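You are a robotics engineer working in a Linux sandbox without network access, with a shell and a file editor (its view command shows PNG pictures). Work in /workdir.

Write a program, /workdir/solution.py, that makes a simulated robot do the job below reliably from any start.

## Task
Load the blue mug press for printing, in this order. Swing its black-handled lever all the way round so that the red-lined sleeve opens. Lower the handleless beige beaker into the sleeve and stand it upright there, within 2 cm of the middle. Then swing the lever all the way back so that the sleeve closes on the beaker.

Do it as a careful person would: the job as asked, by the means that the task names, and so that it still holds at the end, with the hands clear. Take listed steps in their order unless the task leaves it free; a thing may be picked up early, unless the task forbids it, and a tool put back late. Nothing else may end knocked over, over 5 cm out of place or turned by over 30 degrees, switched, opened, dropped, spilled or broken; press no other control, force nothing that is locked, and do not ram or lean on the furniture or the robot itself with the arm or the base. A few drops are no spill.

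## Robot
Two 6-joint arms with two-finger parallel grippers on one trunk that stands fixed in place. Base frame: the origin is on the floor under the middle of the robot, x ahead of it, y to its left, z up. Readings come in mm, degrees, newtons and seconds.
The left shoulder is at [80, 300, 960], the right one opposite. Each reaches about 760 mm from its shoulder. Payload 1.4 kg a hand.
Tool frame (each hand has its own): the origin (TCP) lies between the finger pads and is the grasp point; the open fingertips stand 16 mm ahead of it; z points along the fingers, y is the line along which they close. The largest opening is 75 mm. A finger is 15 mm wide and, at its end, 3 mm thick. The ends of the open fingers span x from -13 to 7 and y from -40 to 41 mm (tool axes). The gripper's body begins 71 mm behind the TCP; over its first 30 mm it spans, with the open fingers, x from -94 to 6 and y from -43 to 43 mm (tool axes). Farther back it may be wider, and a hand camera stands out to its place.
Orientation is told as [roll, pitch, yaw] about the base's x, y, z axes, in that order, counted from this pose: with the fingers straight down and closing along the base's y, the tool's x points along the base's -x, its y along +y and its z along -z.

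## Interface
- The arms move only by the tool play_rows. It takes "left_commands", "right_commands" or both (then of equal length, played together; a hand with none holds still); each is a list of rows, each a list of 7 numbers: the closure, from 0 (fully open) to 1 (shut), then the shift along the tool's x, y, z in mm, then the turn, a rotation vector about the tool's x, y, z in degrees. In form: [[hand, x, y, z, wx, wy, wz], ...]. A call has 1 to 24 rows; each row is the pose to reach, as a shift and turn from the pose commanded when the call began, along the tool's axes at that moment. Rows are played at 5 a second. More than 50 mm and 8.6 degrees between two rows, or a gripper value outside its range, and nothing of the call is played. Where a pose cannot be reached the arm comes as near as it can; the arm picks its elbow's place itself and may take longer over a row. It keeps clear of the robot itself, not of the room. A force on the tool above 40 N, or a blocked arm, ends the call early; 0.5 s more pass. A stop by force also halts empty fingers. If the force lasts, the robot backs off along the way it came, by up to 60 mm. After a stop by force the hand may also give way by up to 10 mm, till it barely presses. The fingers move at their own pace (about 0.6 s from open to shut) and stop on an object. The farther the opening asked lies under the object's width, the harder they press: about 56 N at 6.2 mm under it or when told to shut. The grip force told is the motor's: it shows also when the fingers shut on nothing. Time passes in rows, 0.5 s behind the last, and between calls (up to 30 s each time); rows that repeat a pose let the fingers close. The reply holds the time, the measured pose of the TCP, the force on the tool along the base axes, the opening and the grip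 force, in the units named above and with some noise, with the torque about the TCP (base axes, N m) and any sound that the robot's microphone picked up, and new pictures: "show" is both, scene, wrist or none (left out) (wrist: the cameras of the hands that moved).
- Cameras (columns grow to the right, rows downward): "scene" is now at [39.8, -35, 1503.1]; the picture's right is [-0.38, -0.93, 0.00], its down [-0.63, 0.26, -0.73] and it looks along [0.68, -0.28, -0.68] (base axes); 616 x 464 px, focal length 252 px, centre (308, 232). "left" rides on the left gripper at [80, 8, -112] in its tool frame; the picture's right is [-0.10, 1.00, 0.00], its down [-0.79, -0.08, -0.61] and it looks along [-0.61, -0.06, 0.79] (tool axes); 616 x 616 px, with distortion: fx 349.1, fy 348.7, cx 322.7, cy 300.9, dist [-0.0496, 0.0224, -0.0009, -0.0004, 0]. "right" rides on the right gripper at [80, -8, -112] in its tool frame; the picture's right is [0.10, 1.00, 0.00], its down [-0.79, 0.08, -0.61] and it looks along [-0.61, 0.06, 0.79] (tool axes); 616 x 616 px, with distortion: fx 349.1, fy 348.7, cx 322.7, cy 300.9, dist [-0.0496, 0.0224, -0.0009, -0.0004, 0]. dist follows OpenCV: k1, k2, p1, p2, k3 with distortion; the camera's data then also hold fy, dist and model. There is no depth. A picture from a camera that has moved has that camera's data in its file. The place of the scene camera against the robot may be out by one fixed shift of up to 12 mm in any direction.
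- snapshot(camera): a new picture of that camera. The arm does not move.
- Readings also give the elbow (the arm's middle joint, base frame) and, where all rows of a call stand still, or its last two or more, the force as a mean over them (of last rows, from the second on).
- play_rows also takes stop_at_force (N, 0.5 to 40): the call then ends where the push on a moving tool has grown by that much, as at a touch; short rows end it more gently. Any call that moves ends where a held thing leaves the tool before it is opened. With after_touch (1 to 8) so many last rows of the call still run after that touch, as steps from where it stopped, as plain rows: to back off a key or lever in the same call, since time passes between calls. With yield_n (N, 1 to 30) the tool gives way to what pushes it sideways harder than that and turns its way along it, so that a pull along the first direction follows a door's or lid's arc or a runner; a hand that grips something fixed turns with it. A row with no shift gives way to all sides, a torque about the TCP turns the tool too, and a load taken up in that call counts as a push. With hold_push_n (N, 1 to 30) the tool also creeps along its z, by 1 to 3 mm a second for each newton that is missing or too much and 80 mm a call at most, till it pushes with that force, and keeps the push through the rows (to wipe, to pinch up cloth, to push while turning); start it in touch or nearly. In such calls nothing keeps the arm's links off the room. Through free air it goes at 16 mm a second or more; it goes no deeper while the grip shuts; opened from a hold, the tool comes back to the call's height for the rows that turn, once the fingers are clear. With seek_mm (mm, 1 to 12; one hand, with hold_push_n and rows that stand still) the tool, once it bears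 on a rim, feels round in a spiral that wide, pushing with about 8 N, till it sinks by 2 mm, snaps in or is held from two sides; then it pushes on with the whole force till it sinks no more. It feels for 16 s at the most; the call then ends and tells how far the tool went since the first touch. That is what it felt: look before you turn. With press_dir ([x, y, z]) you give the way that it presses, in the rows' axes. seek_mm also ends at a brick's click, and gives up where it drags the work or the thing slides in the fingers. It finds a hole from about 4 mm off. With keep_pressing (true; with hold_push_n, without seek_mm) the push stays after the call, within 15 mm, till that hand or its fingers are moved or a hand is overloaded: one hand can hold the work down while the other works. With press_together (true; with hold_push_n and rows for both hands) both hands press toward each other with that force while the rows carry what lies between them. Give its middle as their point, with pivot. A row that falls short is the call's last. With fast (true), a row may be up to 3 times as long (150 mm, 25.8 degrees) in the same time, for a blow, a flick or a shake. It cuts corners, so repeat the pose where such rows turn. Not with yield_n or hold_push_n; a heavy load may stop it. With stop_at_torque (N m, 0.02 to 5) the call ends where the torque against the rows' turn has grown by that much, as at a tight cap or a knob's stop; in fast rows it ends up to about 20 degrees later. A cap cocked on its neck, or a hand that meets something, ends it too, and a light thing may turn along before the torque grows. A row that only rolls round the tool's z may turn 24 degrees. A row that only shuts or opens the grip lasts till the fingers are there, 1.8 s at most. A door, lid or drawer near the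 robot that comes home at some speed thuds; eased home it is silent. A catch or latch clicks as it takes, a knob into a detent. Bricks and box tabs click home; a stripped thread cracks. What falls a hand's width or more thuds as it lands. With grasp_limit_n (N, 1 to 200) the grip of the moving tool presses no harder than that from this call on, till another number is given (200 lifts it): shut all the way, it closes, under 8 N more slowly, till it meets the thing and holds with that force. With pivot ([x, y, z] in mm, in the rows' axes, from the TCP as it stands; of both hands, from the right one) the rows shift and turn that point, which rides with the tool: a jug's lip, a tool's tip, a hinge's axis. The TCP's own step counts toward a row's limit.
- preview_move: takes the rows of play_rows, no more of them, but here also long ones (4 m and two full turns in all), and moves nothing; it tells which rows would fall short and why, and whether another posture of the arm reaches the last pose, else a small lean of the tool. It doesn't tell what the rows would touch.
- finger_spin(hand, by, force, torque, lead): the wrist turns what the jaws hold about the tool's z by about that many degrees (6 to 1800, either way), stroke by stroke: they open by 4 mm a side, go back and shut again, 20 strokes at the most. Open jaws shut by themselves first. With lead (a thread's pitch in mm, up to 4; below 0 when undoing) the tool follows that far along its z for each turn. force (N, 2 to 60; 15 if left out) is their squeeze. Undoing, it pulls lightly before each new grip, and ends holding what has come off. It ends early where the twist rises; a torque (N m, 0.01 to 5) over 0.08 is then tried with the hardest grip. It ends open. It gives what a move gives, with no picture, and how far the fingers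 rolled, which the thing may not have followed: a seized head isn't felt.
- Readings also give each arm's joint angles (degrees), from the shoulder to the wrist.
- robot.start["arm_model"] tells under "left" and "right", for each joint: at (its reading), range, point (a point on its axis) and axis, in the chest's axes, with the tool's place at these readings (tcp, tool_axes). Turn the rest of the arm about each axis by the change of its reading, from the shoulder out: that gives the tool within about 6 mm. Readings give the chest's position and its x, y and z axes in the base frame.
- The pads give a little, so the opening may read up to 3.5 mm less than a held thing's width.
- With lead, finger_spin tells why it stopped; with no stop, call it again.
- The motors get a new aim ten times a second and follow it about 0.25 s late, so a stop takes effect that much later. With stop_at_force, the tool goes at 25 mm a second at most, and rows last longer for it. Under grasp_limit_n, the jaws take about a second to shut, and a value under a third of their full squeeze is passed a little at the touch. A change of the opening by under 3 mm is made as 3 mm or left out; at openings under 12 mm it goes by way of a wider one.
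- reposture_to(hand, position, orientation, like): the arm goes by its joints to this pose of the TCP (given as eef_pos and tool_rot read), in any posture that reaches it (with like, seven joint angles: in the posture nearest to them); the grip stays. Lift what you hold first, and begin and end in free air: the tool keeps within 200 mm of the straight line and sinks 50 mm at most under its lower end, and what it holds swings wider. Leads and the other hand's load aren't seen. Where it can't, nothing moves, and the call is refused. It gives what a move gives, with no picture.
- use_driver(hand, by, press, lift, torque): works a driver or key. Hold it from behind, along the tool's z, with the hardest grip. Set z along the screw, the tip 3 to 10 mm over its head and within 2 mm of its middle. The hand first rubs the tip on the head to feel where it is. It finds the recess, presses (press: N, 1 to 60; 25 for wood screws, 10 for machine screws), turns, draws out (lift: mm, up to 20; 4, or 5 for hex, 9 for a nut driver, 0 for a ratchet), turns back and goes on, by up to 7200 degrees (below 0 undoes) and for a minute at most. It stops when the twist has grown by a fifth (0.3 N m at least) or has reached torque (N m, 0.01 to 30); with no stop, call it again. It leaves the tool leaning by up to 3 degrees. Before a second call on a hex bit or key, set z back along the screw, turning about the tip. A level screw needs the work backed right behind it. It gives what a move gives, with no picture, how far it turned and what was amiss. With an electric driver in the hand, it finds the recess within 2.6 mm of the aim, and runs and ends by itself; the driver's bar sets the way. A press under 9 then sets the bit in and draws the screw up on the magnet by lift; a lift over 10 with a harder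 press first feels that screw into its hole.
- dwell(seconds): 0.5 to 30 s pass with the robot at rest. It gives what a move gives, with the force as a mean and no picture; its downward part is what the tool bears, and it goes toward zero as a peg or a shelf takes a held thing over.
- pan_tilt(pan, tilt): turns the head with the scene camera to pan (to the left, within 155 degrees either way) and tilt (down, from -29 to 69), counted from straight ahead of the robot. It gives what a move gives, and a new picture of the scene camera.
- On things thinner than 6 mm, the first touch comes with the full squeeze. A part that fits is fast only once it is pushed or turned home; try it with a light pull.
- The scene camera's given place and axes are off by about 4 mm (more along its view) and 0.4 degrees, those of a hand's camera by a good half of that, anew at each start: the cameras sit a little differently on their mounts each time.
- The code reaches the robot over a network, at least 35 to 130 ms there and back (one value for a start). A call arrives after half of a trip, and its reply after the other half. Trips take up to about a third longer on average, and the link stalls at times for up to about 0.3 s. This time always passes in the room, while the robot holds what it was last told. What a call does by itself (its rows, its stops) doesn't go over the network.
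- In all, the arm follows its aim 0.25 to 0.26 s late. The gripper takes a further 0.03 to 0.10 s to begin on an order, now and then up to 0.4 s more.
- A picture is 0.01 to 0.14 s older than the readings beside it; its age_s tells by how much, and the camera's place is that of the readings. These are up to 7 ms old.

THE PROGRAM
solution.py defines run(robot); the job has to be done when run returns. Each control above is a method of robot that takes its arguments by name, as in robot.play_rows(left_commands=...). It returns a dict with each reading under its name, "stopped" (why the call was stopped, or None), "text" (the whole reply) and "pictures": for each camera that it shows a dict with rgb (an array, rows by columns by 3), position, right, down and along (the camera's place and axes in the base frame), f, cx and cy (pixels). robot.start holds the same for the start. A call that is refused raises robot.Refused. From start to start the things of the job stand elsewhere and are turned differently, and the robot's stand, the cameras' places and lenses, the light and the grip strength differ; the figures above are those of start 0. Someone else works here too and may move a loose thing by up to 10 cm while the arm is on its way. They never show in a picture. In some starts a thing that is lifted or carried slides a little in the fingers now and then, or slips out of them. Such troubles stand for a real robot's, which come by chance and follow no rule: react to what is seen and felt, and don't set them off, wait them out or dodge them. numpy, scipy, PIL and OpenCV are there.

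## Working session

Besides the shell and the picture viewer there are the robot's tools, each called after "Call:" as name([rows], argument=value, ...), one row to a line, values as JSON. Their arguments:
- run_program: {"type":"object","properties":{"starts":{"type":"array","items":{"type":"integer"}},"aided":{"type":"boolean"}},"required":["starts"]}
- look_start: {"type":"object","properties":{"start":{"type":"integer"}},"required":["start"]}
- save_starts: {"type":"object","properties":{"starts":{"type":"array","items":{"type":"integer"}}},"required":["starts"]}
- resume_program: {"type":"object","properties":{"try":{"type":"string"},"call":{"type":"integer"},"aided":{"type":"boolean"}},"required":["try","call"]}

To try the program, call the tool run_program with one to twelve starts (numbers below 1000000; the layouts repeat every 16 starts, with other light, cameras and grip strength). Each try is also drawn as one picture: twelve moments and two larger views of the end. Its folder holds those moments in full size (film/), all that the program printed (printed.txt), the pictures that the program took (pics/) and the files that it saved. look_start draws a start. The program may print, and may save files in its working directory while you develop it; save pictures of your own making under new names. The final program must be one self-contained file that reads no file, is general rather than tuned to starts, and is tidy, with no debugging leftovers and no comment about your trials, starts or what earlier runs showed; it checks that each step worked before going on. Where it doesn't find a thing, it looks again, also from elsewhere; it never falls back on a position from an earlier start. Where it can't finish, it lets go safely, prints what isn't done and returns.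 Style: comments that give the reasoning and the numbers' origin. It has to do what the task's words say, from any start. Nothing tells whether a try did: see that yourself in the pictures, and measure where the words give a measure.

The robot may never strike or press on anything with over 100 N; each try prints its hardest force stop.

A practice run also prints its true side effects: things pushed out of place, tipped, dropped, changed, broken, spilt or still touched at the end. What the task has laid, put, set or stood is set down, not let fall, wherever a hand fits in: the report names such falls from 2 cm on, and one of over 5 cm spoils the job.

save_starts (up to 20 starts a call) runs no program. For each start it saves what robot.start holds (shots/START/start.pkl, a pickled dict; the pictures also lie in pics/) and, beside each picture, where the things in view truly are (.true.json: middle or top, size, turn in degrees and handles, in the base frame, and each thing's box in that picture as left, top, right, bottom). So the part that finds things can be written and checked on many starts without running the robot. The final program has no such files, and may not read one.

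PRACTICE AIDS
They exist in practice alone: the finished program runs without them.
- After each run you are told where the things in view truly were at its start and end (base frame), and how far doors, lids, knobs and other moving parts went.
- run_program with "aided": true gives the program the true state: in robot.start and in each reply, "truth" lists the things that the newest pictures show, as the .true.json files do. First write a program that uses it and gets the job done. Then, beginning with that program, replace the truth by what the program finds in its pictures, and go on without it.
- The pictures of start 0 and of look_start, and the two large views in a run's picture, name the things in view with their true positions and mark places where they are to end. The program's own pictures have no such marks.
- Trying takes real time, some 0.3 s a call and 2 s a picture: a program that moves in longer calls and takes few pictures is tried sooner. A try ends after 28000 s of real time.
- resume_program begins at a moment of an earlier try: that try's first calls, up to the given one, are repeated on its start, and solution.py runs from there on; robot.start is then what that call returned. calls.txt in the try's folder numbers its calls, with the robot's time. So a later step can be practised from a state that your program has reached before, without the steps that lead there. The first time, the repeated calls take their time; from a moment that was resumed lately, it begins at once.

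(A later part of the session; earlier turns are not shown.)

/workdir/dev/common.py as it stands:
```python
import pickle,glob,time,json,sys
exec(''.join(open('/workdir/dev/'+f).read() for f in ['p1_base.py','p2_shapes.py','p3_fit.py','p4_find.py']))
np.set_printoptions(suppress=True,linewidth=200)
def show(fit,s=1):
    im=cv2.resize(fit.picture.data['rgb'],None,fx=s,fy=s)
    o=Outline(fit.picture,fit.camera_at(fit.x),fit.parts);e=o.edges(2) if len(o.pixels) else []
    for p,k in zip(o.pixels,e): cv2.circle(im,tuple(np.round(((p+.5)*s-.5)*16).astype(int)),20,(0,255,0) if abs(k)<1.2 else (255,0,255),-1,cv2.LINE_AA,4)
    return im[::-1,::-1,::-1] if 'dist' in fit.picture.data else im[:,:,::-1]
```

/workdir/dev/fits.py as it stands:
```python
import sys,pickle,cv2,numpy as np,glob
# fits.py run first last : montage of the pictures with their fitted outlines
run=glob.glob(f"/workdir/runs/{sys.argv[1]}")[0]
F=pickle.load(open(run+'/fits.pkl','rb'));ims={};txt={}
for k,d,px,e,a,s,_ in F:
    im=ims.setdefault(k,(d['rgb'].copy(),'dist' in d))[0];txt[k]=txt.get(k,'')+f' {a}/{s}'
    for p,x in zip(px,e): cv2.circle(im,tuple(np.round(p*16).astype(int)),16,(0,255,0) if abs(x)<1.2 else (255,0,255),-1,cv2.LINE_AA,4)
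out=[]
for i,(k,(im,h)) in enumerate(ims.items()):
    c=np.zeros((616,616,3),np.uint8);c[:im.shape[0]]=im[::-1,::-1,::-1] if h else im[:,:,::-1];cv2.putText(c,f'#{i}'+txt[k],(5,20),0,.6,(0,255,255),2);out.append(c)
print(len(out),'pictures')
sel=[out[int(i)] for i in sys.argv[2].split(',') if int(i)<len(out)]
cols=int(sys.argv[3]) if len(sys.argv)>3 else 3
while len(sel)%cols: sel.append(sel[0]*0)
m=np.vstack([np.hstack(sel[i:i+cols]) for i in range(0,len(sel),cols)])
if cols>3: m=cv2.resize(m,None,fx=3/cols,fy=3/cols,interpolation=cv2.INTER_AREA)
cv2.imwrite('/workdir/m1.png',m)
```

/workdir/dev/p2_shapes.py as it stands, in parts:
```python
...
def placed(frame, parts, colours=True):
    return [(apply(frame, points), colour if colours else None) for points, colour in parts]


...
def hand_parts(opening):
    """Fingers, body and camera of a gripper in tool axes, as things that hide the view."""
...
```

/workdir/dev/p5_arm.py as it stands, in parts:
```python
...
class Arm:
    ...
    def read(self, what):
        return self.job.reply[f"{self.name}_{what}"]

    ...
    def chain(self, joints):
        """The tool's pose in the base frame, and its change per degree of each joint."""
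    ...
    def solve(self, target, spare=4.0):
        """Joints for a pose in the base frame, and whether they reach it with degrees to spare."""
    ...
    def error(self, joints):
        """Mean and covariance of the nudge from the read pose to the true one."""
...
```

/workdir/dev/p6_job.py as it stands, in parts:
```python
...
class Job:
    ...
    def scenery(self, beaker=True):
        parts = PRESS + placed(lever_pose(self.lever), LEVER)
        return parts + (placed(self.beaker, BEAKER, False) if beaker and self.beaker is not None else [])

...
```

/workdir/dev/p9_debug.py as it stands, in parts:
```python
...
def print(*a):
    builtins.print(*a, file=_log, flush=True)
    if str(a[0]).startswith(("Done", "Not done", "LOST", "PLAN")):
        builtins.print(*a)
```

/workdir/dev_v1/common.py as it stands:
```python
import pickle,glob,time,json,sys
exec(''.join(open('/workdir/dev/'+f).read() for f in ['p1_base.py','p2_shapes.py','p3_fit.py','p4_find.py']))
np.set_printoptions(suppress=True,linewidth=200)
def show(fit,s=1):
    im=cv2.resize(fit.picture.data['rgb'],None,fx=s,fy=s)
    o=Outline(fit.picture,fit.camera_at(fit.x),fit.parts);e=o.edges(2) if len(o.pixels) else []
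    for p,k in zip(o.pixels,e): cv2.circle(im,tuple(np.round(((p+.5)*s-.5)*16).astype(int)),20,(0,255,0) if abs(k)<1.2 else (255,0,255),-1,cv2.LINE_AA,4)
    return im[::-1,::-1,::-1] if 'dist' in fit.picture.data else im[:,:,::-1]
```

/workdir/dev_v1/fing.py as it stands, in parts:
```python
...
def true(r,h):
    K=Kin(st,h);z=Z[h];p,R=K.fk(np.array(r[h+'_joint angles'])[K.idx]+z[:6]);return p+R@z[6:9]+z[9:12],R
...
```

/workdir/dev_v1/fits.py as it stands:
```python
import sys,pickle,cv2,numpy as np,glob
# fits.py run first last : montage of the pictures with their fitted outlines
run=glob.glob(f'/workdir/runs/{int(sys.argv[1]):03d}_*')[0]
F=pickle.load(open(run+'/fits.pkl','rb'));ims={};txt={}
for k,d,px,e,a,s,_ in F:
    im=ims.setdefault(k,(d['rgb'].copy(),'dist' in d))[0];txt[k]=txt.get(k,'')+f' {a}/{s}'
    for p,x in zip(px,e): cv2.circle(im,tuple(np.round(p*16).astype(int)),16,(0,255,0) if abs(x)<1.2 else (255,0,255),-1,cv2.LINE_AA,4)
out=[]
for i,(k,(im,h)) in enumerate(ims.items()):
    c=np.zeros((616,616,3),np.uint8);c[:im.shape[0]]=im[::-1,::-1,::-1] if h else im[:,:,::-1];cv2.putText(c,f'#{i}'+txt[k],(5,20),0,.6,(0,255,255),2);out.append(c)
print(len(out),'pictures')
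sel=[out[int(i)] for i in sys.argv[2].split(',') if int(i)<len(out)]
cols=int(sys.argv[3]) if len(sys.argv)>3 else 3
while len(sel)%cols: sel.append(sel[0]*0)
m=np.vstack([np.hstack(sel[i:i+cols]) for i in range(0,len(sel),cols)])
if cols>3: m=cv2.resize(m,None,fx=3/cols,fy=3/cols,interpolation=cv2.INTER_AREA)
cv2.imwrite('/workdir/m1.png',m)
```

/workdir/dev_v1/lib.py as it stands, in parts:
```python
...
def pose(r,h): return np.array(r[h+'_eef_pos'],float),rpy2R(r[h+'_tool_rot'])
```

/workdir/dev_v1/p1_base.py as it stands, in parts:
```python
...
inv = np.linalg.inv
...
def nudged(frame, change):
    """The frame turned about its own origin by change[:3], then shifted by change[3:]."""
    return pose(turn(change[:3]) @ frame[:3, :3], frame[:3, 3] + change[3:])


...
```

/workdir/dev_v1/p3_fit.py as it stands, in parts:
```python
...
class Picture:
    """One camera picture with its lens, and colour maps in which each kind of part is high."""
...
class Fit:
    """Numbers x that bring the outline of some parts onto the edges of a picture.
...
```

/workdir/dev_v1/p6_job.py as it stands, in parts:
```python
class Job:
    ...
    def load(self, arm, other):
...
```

View /workdir/m1.png

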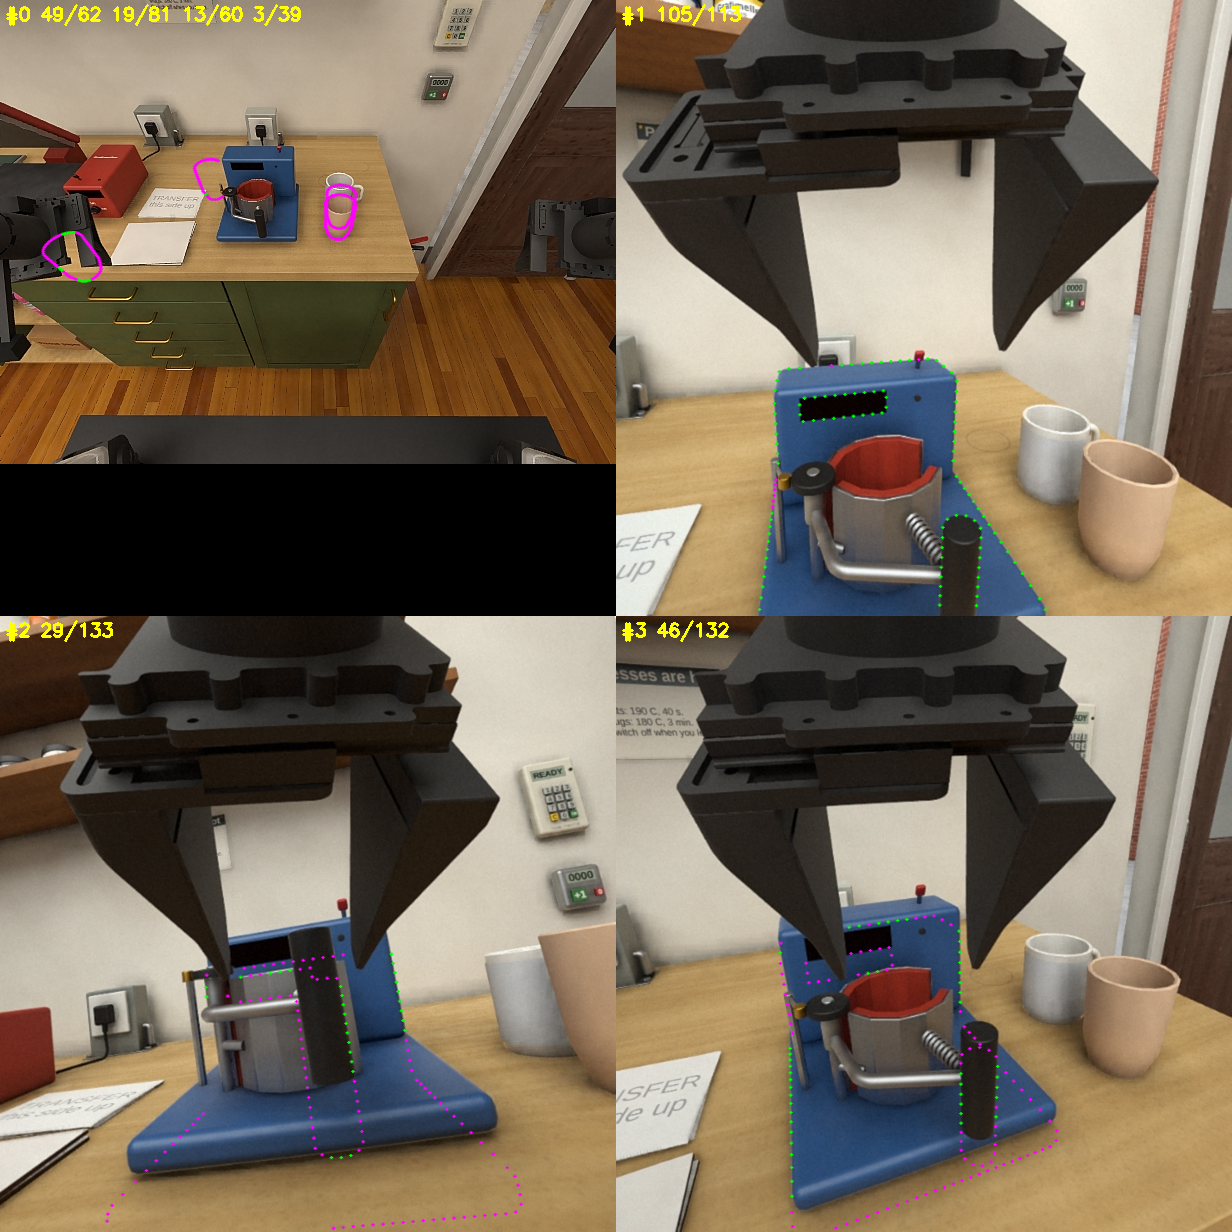

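```bash
cd /workdir/runs && grep -E " q \[|look" 009_start11/log.txt | cut -c1-230; cat 009_start11/calls.txt | cut -c1-150; python3 - <<'E'
import pickle
F=pickle.load(open('/workdir/runs/009_start11/fits.pkl','rb'))
for k,d,*_ in F: print({a:b for a,b in d.items() if a in('position','along','age_s')})
E
echo; sed -n '/PLAN/,/pinch miss/p' 009_start12/log.txt | grep -v -E "clamp|pink" | cut -c1-220 | head -20;  sed -n '/PLAN/,/not seen/p' 009_start15/log.txt | grep -v -E "clamp|pink" | cut -c1-220 | head -8
```

```text
   left t 1.6 n 5 at  lag [-0.   0.3  0.2 -0.6  0.5 -1.9] q [-0.6 13.7 80.1 87.2 89.6 -0.4] dq [-0.1  0.1  0.4 -0.2  0.   0.1] F [-6.0, -1.0, -3.7] [-0.02, -0.08, 0.05] w 75.0 0.1  
   left t 3.4 n 6 at  lag [ 0.2  0.2  0.4 -0.6  0.2  0.1] q [-16.3 -17.3  95.1  67.6  86.9  -5. ] dq [ 0.2  0.1 -0.2  0.2  0.5  0.3] F [2.9, -0.9, 4.6] [-0.04, 0.12, 0.08] w 75.0 0.0  
   right t 5.0 n 5 at  lag [-0.   0.5 -0.1  0.1 -1.1 -2.5] q [-0.3 13.8 81.9 84.9 90.1 -0.3] dq [-0.2  0.4  0.2 -0.1  0.  -0.1] F [-2.3, -0.2, -3.2] [-0.01, -0.08, -0.02] w 75.0 0.1  
   right t 6.9 n 6 at  lag [-0.1  0.2 -0.2 -0.8  0.6  1.2] q [-16.2 -17.3  94.8  67.8  86.8  -5. ] dq [ 0.3  0.1 -0.5  0.5  0.4  0.3] F [0.8, 3.0, 1.9] [-0.02, 0.02, -0.04] w 75.0 0.1  
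   left t 11.1 n 9 at [-140.6   37.4  226.1] lag [ 0.   1.  -0.5 -0.8  1.3 -2.7] q [15.  35.8 26.6 82.4 90.1  0.4] dq [-0.3  1.2 -1.8  1.6 -0.6 -0.5] F [4.4, -0.5, 4.5] [0.02, 0.15, -0.04] w 75.0 0.1  
   look left 105/113 err [ -5.9  -5.3   2.7   0.6 -11.3  38.3] new [ -5.9  -5.3   2.7   0.6 -11.3  38.3] sd [ 2.7  2.2  3.6 12.9 14.6 14.7]
   left t 13.5 n 6 at [-144.3  -25.4  152.1] lag [ 0.5  1.3 -0.5 -4.2  4.  -7.5] q [ 32.   12.3 101.7  15.4 127.5  15.2] dq [-0.4 -0.4  1.4  0.1 -0.8 -0.4] F [-3.1, 3.4, -3.3] [-0.02, 0.0, -0.05] w 51.9 0.1  
   look left 29/133 err [-7.1 -4.8  0.5  4.5 -7.5 31.6] new [ 1.1  0.9 -0.4 -1.7  8.8 -7.7] sd [0.8 0.8 0.7 5.  3.8 4. ]
   left t 17.6 n 7 at [-140.    35.1  232.1] lag [-0.1 -0.7  0.3 -0.  -1.1  3. ] q [15.1 34.6 35.4 80.  92.5 -3.7] dq [ 0.2 -0.5  0.3 -0.5  0.3  0.4] F [4.8, -3.0, 4.9] [0.03, 0.04, 0.06] w 51.9 0.1  
   look left 46/132 err [ -5.6  -4.6   3.1   0.4 -12.9  34.8] new [ 0.   0.8  0.  -2.7 -0.9 -1.8] sd [0.4 0.4 0.4 1.7 1.7 1.8]
   left t 19.0 n 2 at [-144.6    7.3  236.5] lag [ 0.2  0.8  0.4  0.9  1.3 -5.8] q [18.5 34.1 35.7 78.7 92.3 -4. ] dq [-0.2  0.3  0.8 -0.2  0.1  0.2] F [-4.3, 1.3, -4.8] [0.0, -0.03, -0.01] w 51.9 0.1  
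   look left 41/132 err [ -6.2  -4.6   3.1   0.9 -11.5  35.2] new [-0.2  0.5  0.1 -1.   0.7 -2. ] sd [0.4 0.4 0.4 1.8 1.8 1.9]
   left t 20.6 n 3 at [-156.6   59.2  235.2] lag [ 0.1  0.2  0.1  3.8 -1.9 -3.7] q [12.7 27.9 45.  77.8 92.3 -3.9] dq [ 0.2  1.  -0.7 -0.1  0.1  0.2] F [4.8, -1.1, 3.0] [0.0, -0.04, 0.04] w 51.9 0.1  
   look left 39/114 err [ -5.1  -4.3   3.2  -1.  -12.4  33.8] new [ 0.2  1.3  0.1 -4.8 -0.7 -2. ] sd [0.5 0.5 0.5 2.2 2.1 2.3]
1 1.6 s play_rows
2 3.4 s play_rows
3 5.0 s play_rows
4 6.9 s play_rows
5 8.1 s pan_tilt
6 11.1 s play_rows
7 11.2 s snapshot
8 13.5 s play_rows
9 13.6 s snapshot
10 17.6 s play_rows
11 17.7 s snapshot
12 19.0 s play_rows
13 19.1 s snapshot
14 20.6 s play_rows
15 20.7 s snapshot
{'position': array([4.2800e+01, 1.0000e-01, 1.4967e+03]), 'along': array([ 0.683 ,  0.0008, -0.7304]), 'age_s': 0.131}
{'position': array([4.2800e+01, 1.0000e-01, 1.4967e+03]), 'along': array([ 0.683 ,  0.0008, -0.7304]), 'age_s': 0.131}
{'position': array([4.2800e+01, 1.0000e-01, 1.4967e+03]), 'along': array([ 0.683 ,  0.0008, -0.7304]), 'age_s': 0.131}
{'position': array([4.2800e+01, 1.0000e-01, 1.4967e+03]), 'along': array([ 0.683 ,  0.0008, -0.7304]), 'age_s': 0.131}
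{'position': array([ 388.3,  219.3, 1166.1]), 'along': array([ 0.9101, -0.2987, -0.2871]), 'age_s': 0.128}
{'position': array([363.1, 126.2, 995.7]), 'along': array([0.9935, 0.0417, 0.1063]), 'age_s': 0.138}
{'position': array([ 390. ,  229.3, 1146.3]), 'along': array([ 0.8713, -0.3017, -0.3872]), 'age_s': 0.13}
{'position': array([ 387.9,  209.5, 1147.7]), 'along': array([ 0.86  , -0.3615, -0.3602]), 'age_s': 0.115}
{'position': array([ 372.1,  248.3, 1152.3]), 'along': array([ 0.8782, -0.2677, -0.3962]), 'age_s': 0.127}

PLAN left [ 1.  0. 24.] 60
   left t 40.2 n 18 at [-130.  -248.6  165.5] lag [ 0.  -0.2 -0.1 -2.   0.8  3.1] q [42.8 33.1 64.3 20.4 95.6  0.2] dq [ 0.1 -0.6  0.3  0.2  0.  -0.1] F [-0.7, 0.1, 1.2] [0.06, 0.03, -0.03] w 28.4 0.0  
   look left 0/0 err [-0.5  3.1  1.4 16.5  9.9 -3.9] new [0. 0. 0. 0. 0. 0.] sd [0.5 0.6 0.5 4.1 3.1 2.7]
   beaker 100 107 foot [ -59.4 -253.3    3.9] lean 1.4 x [-0.9 -0.8 -0.3  4.2  4. ]
      TRUE bisque beaker [589.0, -104.0, 933.0] 0 None
   left t 42.1 n 5 at [ -82.5 -280.8  144.8] lag [-0.5 -0.5  0.2 -2.  -0.7  6.8] q [41.9 49.  43.6 23.2 94.9  0. ] dq [ 0.2 -0.8  0.4 -0.3  0.3  0.2] F [-1.5, 0.9, 0.7] [-0.01, -0.01, 0.02] w 28.4 0.0  
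   look left 0/0 err [-0.6  3.2  1.4 16.7 10.4 -4.4] new [0. 0. 0. 0. 0. 0.] sd [0.6 0.6 0.5 4.4 3.2 3.1]
   beaker 81 84 foot [ -59.  -251.7    3.7] lean 1.4 x [0.  0.1 1.3 0.7 0.5]
      TRUE bisque beaker [589.0, -104.0, 933.0] 0 None
   left t 43.3 n 2 at [ -79.9 -278.7  141.1] lag [-0.6 -0.7  0.5 -1.9 -1.  10.1] q [41.5 49.6 43.  23.7 94.7  0. ] dq [ 0.3 -0.8 -0.2  0.   0.8  0.4] F [-0.5, -1.2, 1.6] [0.02, 0.04, 0.1] w 28.4 0.0  
   left t 45.0 n 6 at [ -76.3 -281.8  100.5] lag [-1.  -1.1  0.3  2.  -4.3  4.9] q [41.4 49.5 52.6 13.9 94.1 -0.3] dq [ 0.3  0.3 -0.5 -1.2  0.5  0.3] F [7.0, -7.2, 2.3] [0.02, 0.02, 0.05] w 28.4 0.0  
   left t 46.0 n 2 at [ -78.5 -279.1  100. ] lag [-0.8 -1.   0.2  2.9 -4.4  0.2] q [41.4 48.8 53.6 14.2 94.2 -0.3] dq [ 0.2  0.6 -0.  -1.8  0.4  0.1] F [3.9, -5.2, 1.9] [-0.09, -0.03, 0.03] w 28.4 0.0  
   left t 46.9 n 2 at [ -80.2 -278.4  100.1] lag [-0.5 -0.7  0.   2.7 -4.4 -4.4] q [41.4 48.7 53.6 14.7 94.2 -0.3] dq [ 0.2  0.8  0.3 -2.   0.3  0. ] F [1.9, -1.3, -2.3] [-0.06, -0.05, 0.0] w 28.4 0.0  
   left t 47.9 n 2 at [ -81.4 -276.7  100.3] lag [ 0.3  0.1 -0.1  1.6 -2.7 -8.8] q [41.4 48.6 53.1 16.  94.2 -0.3] dq [ 0.1  1.1 -0.1 -0.7  0.1 -0.1] F [1.2, -2.1, -2.0] [-0.03, -0.05, 0.02] w 28.4 0.1  
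   look left 0/0 err [-0.6  3.2  1.5 16.2 10.7 -4.4] new [0. 0. 0. 0. 0. 0.] sd [0.6 0.6 0.5 4.4 3.2 3.1]
   beaker 122 140 foot [ -60.4 -251.3    6.8] lean 4.2 x [-1.6 -2.3 -5.   2.4  3.2]
      TRUE bisque beaker [586.0, -102.0, 935.0] 3 None
   pinch miss [-2.4 -3.3  0.2 -4.3  1.6  8.3]
PLAN left [ 1.  0. 24.] 60
   left t 59.9 n 18 at [-132.  -247.2  162.1] lag [ 0.5  0.2 -0.4 -3.9  2.4 -0.3] q [42.8 32.7 65.4 20.3 95.3 -0.1] dq [ 0.  -0.9  1.1  0.2 -0.2 -0.4] F [-3.7, 3.6, -2.9] [0.05, 0.03, -0.06] w 28.4 0.0  
PLAN right [ 1.  0. 24.] 56
   right t 44.4 n 11 at [-131.9  -30.7  228.1] lag [ 0.2  0.1  0.1  0.9  1.5 -3. ] q [28.6 31.  38.1 74.9 90.4  1. ] dq [ 0.  -0.2  1.2 -1.  -0.2  0.1] F [-7.4, -2.4, -6.7] [0.04, -0.08, -0.02] w 75.1 0.0  
   look right 106/107 err [ -2.    7.8  -1.5   3.1 -10.7 -19.6] new [ -2.    7.8  -1.5   3.1 -10.7 -19.6] sd [ 2.6  2.3  3.6 13.2 14.3 14.8]
   right t 46.6 n 6 at [-183.8 -141.7  163.9] lag [-0.2  0.5 -0.3  0.5  3.3  4.2] q [ 17.9 -19.3 120.4  16.1  87.   -4.6] dq [ 0.8  0.7 -1.8  1.6  1.   0.5] F [3.3, 0.6, 4.7] [-0.05, 0.15, -0.02] w 28.2 0.1  
   look right 25/99 err [  0.8   6.8  -1.7  12.7  -9.  -16.5] new [ 1.1 -0.9 -1.  10.5 -1.4  9.6] sd [0.8 0.7 0.7 4.2 3.7 4.4]
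   beaker not seen 30 114
PLAN right [ 1.  0. 24.] 56
   right t 52.7 n 7 at [-185.1 -148.4  160.6] lag [-0.1  0.7 -0.7  0.4 -3.8  0.1] q [ 16.5 -19.8 121.5  15.8  86.1  -5. ] dq [-0.6  0.3 -0.8  1.2  0.   0.1] F [2.3, 0.7, 1.8] [0.02, 0.09, -0.09] w 28.2 0.2  
```

```bash
cd /workdir/dev && cat > refit.py <<'E'
exec(open('/workdir/dev/common.py').read())
exec(open('/workdir/dev/p5_arm.py').read())
exec(open('/workdir/dev/p6_job.py').read())
run,s,name,op=sys.argv[1],int(sys.argv[2]),sys.argv[3],float(sys.argv[4])
class R: start=pickle.load(open(f'/workdir/shots/{s}/start.pkl','rb'))
job=Job(R); arm=getattr(job,name)
T={t['name']:t for c in ('scene','left','right') for t in json.load(open(f'/workdir/shots/{s}/pics/000_{c}.true.json'))['things']}
job.press=pose(place=np.add(T['mug press clamp']['pivot'],(8,-64,-69)))
F=pickle.load(open(f'/workdir/runs/{run}/fits.pkl','rb'));seen={}
for k,d,*_ in F: seen.setdefault(k,d)
for i in map(int,sys.argv[5].split(',')):
    d=list(seen.values())[i]; p=Picture(d); p.cover=[x for x,_ in placed(inv(arm.mount),hand_parts(52))]
    reading=p.stated_pose@inv(arm.mount); job.lever=op
    q=arm.solve(reading,0)[0]; mean,cov=arm.error(q)
    f=Fit(p,job.scenery(),lambda e:inv(job.press)@nudged(reading,e)@arm.mount,mean,cov)
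    J=arm.chain(q)[1]
    print(i,f.agree,f.seen,'q',q.round(1),'err',f.x.round(1),'sd',np.sqrt(np.diag(inv(f.information+inv(cov)))).round(1),'dq',np.linalg.solve(J,f.x).round(1))
E
python3 refit.py 009_start11 11 left 0 1,2,3,4,5; python3 dev/fits.py 2>/dev/null; python3 fits.py 009_start15 5,6,7,8,9,10 3;  python3 refit.py 009_start15 15 right 58 5,6,8,9,10
```

```text
1 104 113 q [15.  36.6 25.  82.8 90.2  0.4] err [-5.9 -5.2  2.6 -2.6 -3.1 26. ] sd [0.2 0.2 0.2 0.7 0.8 1. ] dq [ -0.8 -11.9  17.5 -12.3  -2.5   4. ]
2 127 129 q [ 31.9  12.5 101.6  15.4 127.5  15.1] err [-5.5 -1.4  1.1 -9.  -0.4 -6. ] sd [0.1 0.1 0.1 0.4 0.3 0.4] dq [-0.3 -3.1  5.4 -3.7 -1.9  4.4]
3 118 126 q [15.1 34.8 35.1 80.2 92.5 -3.6] err [-5.  -2.7  3.1 -2.9 -4.2  6.5] sd [0.2 0.2 0.1 0.5 0.6 0.7] dq [-0.6 -7.6 12.6 -8.7 -2.3  4.2]
4 123 130 q [18.5 34.5 35.  78.9 92.3 -3.9] err [-5.  -2.   3.3 -3.9 -2.8  4.1] sd [0.1 0.2 0.1 0.5 0.6 0.7] dq [-0.7 -8.  13.8 -9.2 -2.1  4.3]
5 104 109 q [12.7 28.1 44.7 77.9 92.4 -3.8] err [-4.8 -2.5  3.2 -2.8 -3.7  5.1] sd [0.2 0.2 0.2 0.6 0.8 0.9] dq [-0.7 -5.3  8.  -6.  -2.3  4.2]
22 pictures
5 98 117 q [28.7 30.7 38.4 74.7 90.4  1. ] err [ -2.1   7.8  -1.8  -2.7 -15.8 -21. ] sd [0.3 0.2 0.2 0.5 1.4 0.8] dq [-2.2  6.7 -9.2 10.3 -1.8  0.8]
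6 76 121 q [ 17.9 -19.6 121.   15.8  86.9  -4.5] err [ 1.6  4.9 -1.5  9.8 -7.4 -7. ] sd [0.4 0.2 0.4 1.3 1.8 2. ] dq [-2.9  4.1 -4.2  4.1 -2.7  2.1]
8 61 103 q [ 16.4 -20.1 121.7  15.8  85.9  -4.9] err [  1.8   7.7  -2.1  -1.5 -12.5 -35. ] sd [0.5 0.4 0.5 1.6 2.2 2.8] dq [-3.4  2.7  1.1  2.8 -2.9  2.8]
9 40 91 q [ 17.7 -10.5 121.3   5.6  86.7  -5.1] err [  1.6   7.6  -1.9  -0.4 -12.3 -34.9] sd [0.6 0.3 0.7 1.6 2.5 2.5] dq [-2.9  3.3  0.2  3.2 -2.6  3. ]
10 30 82 q [ 18.   -8.1 127.   -3.5  87.6  -4.5] err [  1.9   7.4  -3.2  -5.4 -12.7 -37.1] sd [0.8 0.5 0.6 1.1 2.8 3.5] dq [-2.1  2.5  1.5  2.3 -0.8  4.1]
```

View /workdir/m1.png

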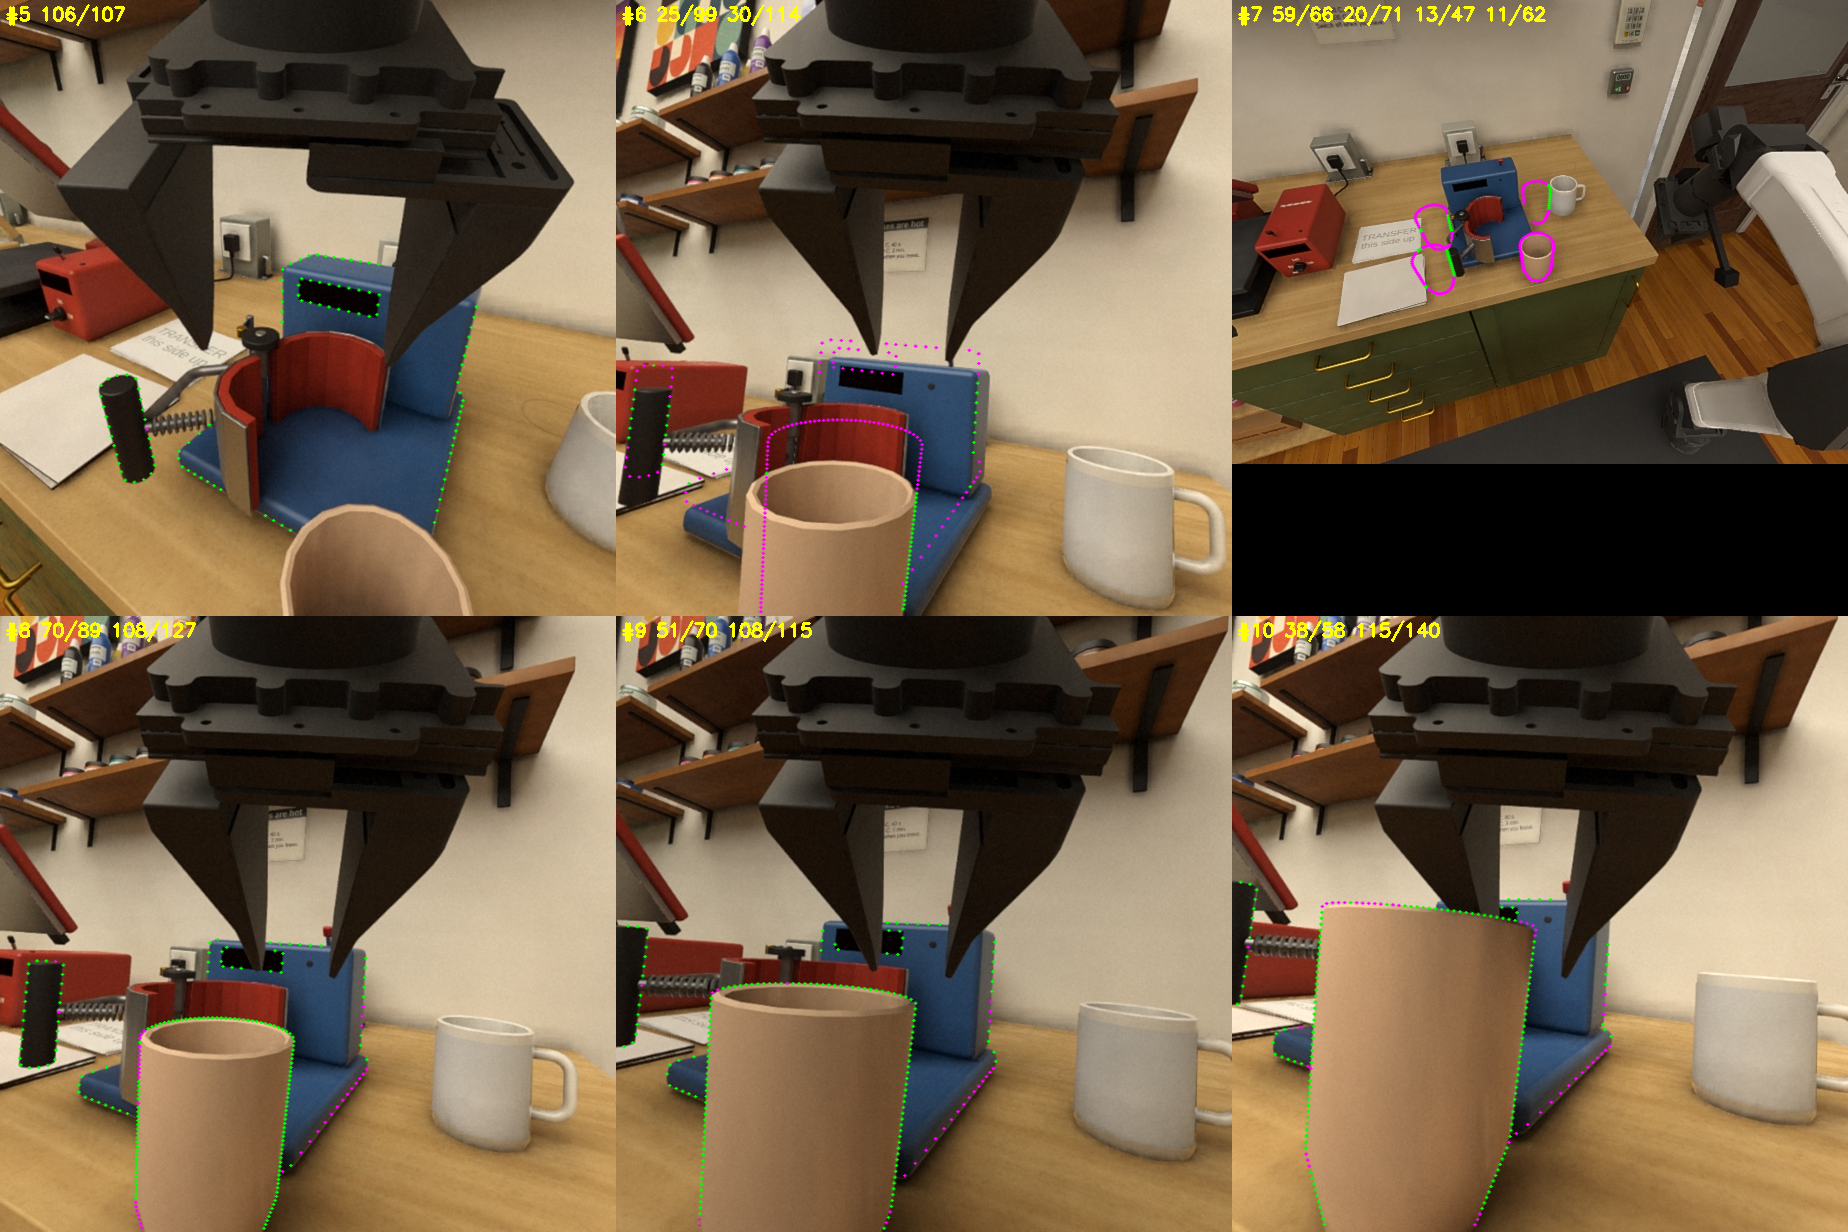

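```bash
cd /workdir && cat > solution.py <<'E'
import numpy as np, cv2
def run(robot):
    print({k:robot.start[k] for k in ('t','left_joint angles','left_eef_pos')})
    ims=[]
    def snap(tag):
        r=robot.snapshot(camera='left'); d=r['pictures']['left']
        g=cv2.cvtColor(d['rgb'],cv2.COLOR_RGB2GRAY).astype(np.float32)[:260]
        ims.append(g)
        print(tag,r.get('t'),d['position'],d['along'],d['age_s'],np.round(cv2.phaseCorrelate(ims[0],g)[0],1))
    for i in range(5): snap('s')
    for i in range(2):
        r=robot.dwell(seconds=0.7); print(r['left_joint angles']); snap('d')
    for z in (3,-3):
        r=robot.play_rows(left_commands=[[0,z,0,0,0,0,0]]*2); print(r['left_joint angles']); snap('m')
E
```

```text
(no output)
```

Call:
resume_program(try="009_start11", call=6)

```text
start 11: the program ran to its end; ended at 17 s after 13 calls; force stops 0; side effects: none; picture: runs/010_start11/film.png
truly, at the start (base frame, mm): mug press clamp middle [578.0, 158.0, 974.0], turned to 58.0 degrees (shut 0.0, open 58.0); bisque beaker middle [607.0, -72.0, 933.0], turned 170.0 degrees; mug press cradle top [648.0, 150.0, 904.0], turned -90.0 degrees; hardboard place mat middle [563.0, 430.0, 886.0], turned -87.0 degrees; hardboard place mat middle [563.0, 430.0, 882.0], turned -90.0 degrees; mug press jaw middle [623.0, 154.0, 949.0], turned to -0.0 degrees (shut 0.0, open 14.0); transfer card middle [728.0, 430.0, 883.0], turned -93.0 degrees; transfer card middle [728.0, 430.0, 881.0], turned -90.0 degrees; mug press middle [683.0, 150.0, 960.0], turned -90.0 degrees; mug with transfer middle [718.0, -97.0, 927.0], turned -90.0 degrees; screen bench fourth unit top drawer middle [667.0, 557.0, 741.0], slid to 0.0 (shut 0.0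, open 380.0)
truly, at the end (base frame, mm): mug press clamp middle [578.0, 158.0, 974.0], turned to 58.0 degrees (shut 0.0, open 58.0); bisque beaker middle [607.0, -72.0, 933.0], turned 170.0 degrees; mug press cradle top [648.0, 150.0, 904.0], turned -90.0 degrees; mug press jaw middle [623.0, 154.0, 949.0], turned to -0.0 degrees (shut 0.0, open 14.0); mug press power switch middle [756.0, 90.0, 1055.0], turned to -24.0 degrees (shut -24.0, open 24.0); mug press middle [683.0, 150.0, 960.0], turned -90.0 degrees; hardboard place mat middle [563.0, 430.0, 886.0], turned -87.0 degrees; hardboard place mat middle [563.0, 430.0, 882.0], turned -90.0 degrees; mug with transfer middle [718.0, -97.0, 927.0], turned -90.0 degrees; transfer card middle [728.0, 430.0, 883.0], turned -93.0 degrees; transfer card middle [728.0, 430.0, 881.0], turned -90.0 degrees
truly, parts that move: mug press clamp turns from 0 (shut) to 58 (open) degrees: 58 at the start, 58 to 58 on the way, 58 at the end; mug press jaw turns from 0 (shut) to 14 (open) degrees: -0 at the start, -0 to -0 on the way, -0 at the end; screen bench fourth unit top drawer slides from 0 (shut) to 380 (open) mm: 0 at the start, 0 to 0 on the way, 0 at the end; mug press power switch turns from -24 (shut) to 24 (open) degrees: -24 at the start, -24 to -24 on the way, -24 at the end
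{'t': 11.1, 'left_joint angles': [15.0, 35.8, 0.0, 26.6, 82.4, 90.1, 0.4], 'left_eef_pos': [510.6, 179.6, 1118.7]}
s None [ 388.1  219.5 1166.2] [ 0.9098 -0.2987 -0.2881] 0.141 [0.5 0. ]
s None [ 388.2  219.  1165.4] [ 0.9093 -0.2988 -0.29  ] 0.128 [ 0.5 -0.9]
s None [ 388.3  219.  1165. ] [ 0.9086 -0.2985 -0.2919] 0.128 [0.4 5.2]
s None [ 388.3  219.  1165.1] [ 0.9087 -0.2985 -0.2917] 0.139 [ 0.3 14.3]
s None [ 388.3  219.  1165.1] [ 0.9088 -0.2986 -0.2914] 0.129 [ 0.8 -0.3]
[15.0, 35.8, 0.0, 27.2, 82.1, 90.1, 0.4]
d None [ 388.1  219.  1164.1] [ 0.9066 -0.298  -0.2986] 0.14 [0.5 0.1]
[15.0, 35.8, 0.0, 27.2, 82.1, 90.1, 0.4]
d None [ 388.1  219.  1164.1] [ 0.9066 -0.298  -0.2987] 0.122 [0.5 0.2]
[15.0, 33.1, 0.0, 33.3, 79.0, 90.1, 0.4]
m None [ 386.5  219.8 1159.7] [ 0.9053 -0.2977 -0.3029] 0.134 [0.9 0. ]
[15.0, 34.8, 0.0, 26.8, 81.5, 90.1, 0.4]
m None [ 386.2  219.4 1170.7] [ 0.9163 -0.3011 -0.264 ] 0.112 [1.  0.3]
```

```bash
cd /workdir/dev && ls ../runs/010_start11/pics | head -30; cat > refit2.py <<'E'
exec(open('/workdir/dev/common.py').read())
exec(open('/workdir/dev/p5_arm.py').read())
exec(open('/workdir/dev/p6_job.py').read())
run,s,name,op=sys.argv[1],int(sys.argv[2]),sys.argv[3],float(sys.argv[4])
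class R: start=pickle.load(open(f'/workdir/shots/{s}/start.pkl','rb'))
job=Job(R); arm=getattr(job,name)
T={t['name']:t for c in ('scene','left','right') for t in json.load(open(f'/workdir/shots/{s}/pics/000_{c}.true.json'))['things']}
job.press=pose(place=np.add(T['mug press clamp']['pivot'],(8,-64,-69)))
for f in sorted(glob.glob(f'/workdir/runs/{run}/pics/*_{name}.png')):
    j=json.load(open(f[:-4]+'.json'))
    if '--v' in sys.argv: print(j)
    d=dict(R.start['pictures'][name]); d.update({k:np.array(j[k]) for k in ('position','right','down','along')}); d['rgb']=cv2.imread(f)[:,:,::-1]
    p=Picture(d); p.cover=[x for x,_ in placed(inv(arm.mount),hand_parts(75))]
    reading=p.stated_pose@inv(arm.mount); job.lever=op
    q=arm.solve(reading,0)[0]; mean,cov=arm.error(q)
    F=Fit(p,job.scenery(),lambda e:inv(job.press)@nudged(reading,e)@arm.mount,mean,cov)
    print(f[-14:],F.agree,F.seen,'q',q.round(1),'err',F.x.round(1))
E
python3 refit2.py 010_start11 11 left 0 || python3 refit2.py 010_start11 11 left 0 --v
```

```text
010_left.json
010_left.png
011_left.json
011_left.png
012_left.json
012_left.png
013_left.json
013_left.png
014_left.json
014_left.png
016_left.json
016_left.png
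018_left.json
018_left.png
020_left.json
020_left.png
023_left.json
023_left.png
s/010_left.png 105 113 q [15.  36.6 25.  82.9 90.2  0.4] err [-5.9 -5.3  2.6 -2.6 -3.3 26.1]
s/011_left.png 104 112 q [15.  36.5 25.5 82.6 90.2  0.5] err [-6.  -5.5  2.6 -1.4 -3.  26.7]
s/012_left.png 107 113 q [15.  36.5 25.6 82.6 90.2  0.5] err [-5.9 -5.1  2.7 -1.4 -3.1 23.7]
s/013_left.png 110 118 q [15.  36.5 25.5 82.7 90.2  0.5] err [-5.7 -4.3  2.7 -2.2 -2.8 18.9]
s/014_left.png 115 123 q [15.  36.5 25.5 82.6 90.2  0.5] err [-5.5 -3.7  2.7 -2.7 -2.7 15.5]
s/016_left.png 123 132 q [15.  36.5 25.8 82.7 90.2  0.5] err [-5.  -2.1  2.8 -4.3 -2.4  5.4]
s/018_left.png 124 132 q [15.  36.6 25.8 82.7 90.2  0.5] err [-5.  -2.   2.8 -4.4 -2.4  5.4]
s/020_left.png 121 131 q [15.  33.6 32.5 79.3 90.2  0.4] err [-5.  -2.1  2.9 -4.3 -2.8  5.5]
s/023_left.png 117 124 q [15.1 35.4 25.6 82.  90.2  0.5] err [-5.2 -2.2  2.7 -5.  -2.   6.4]
```

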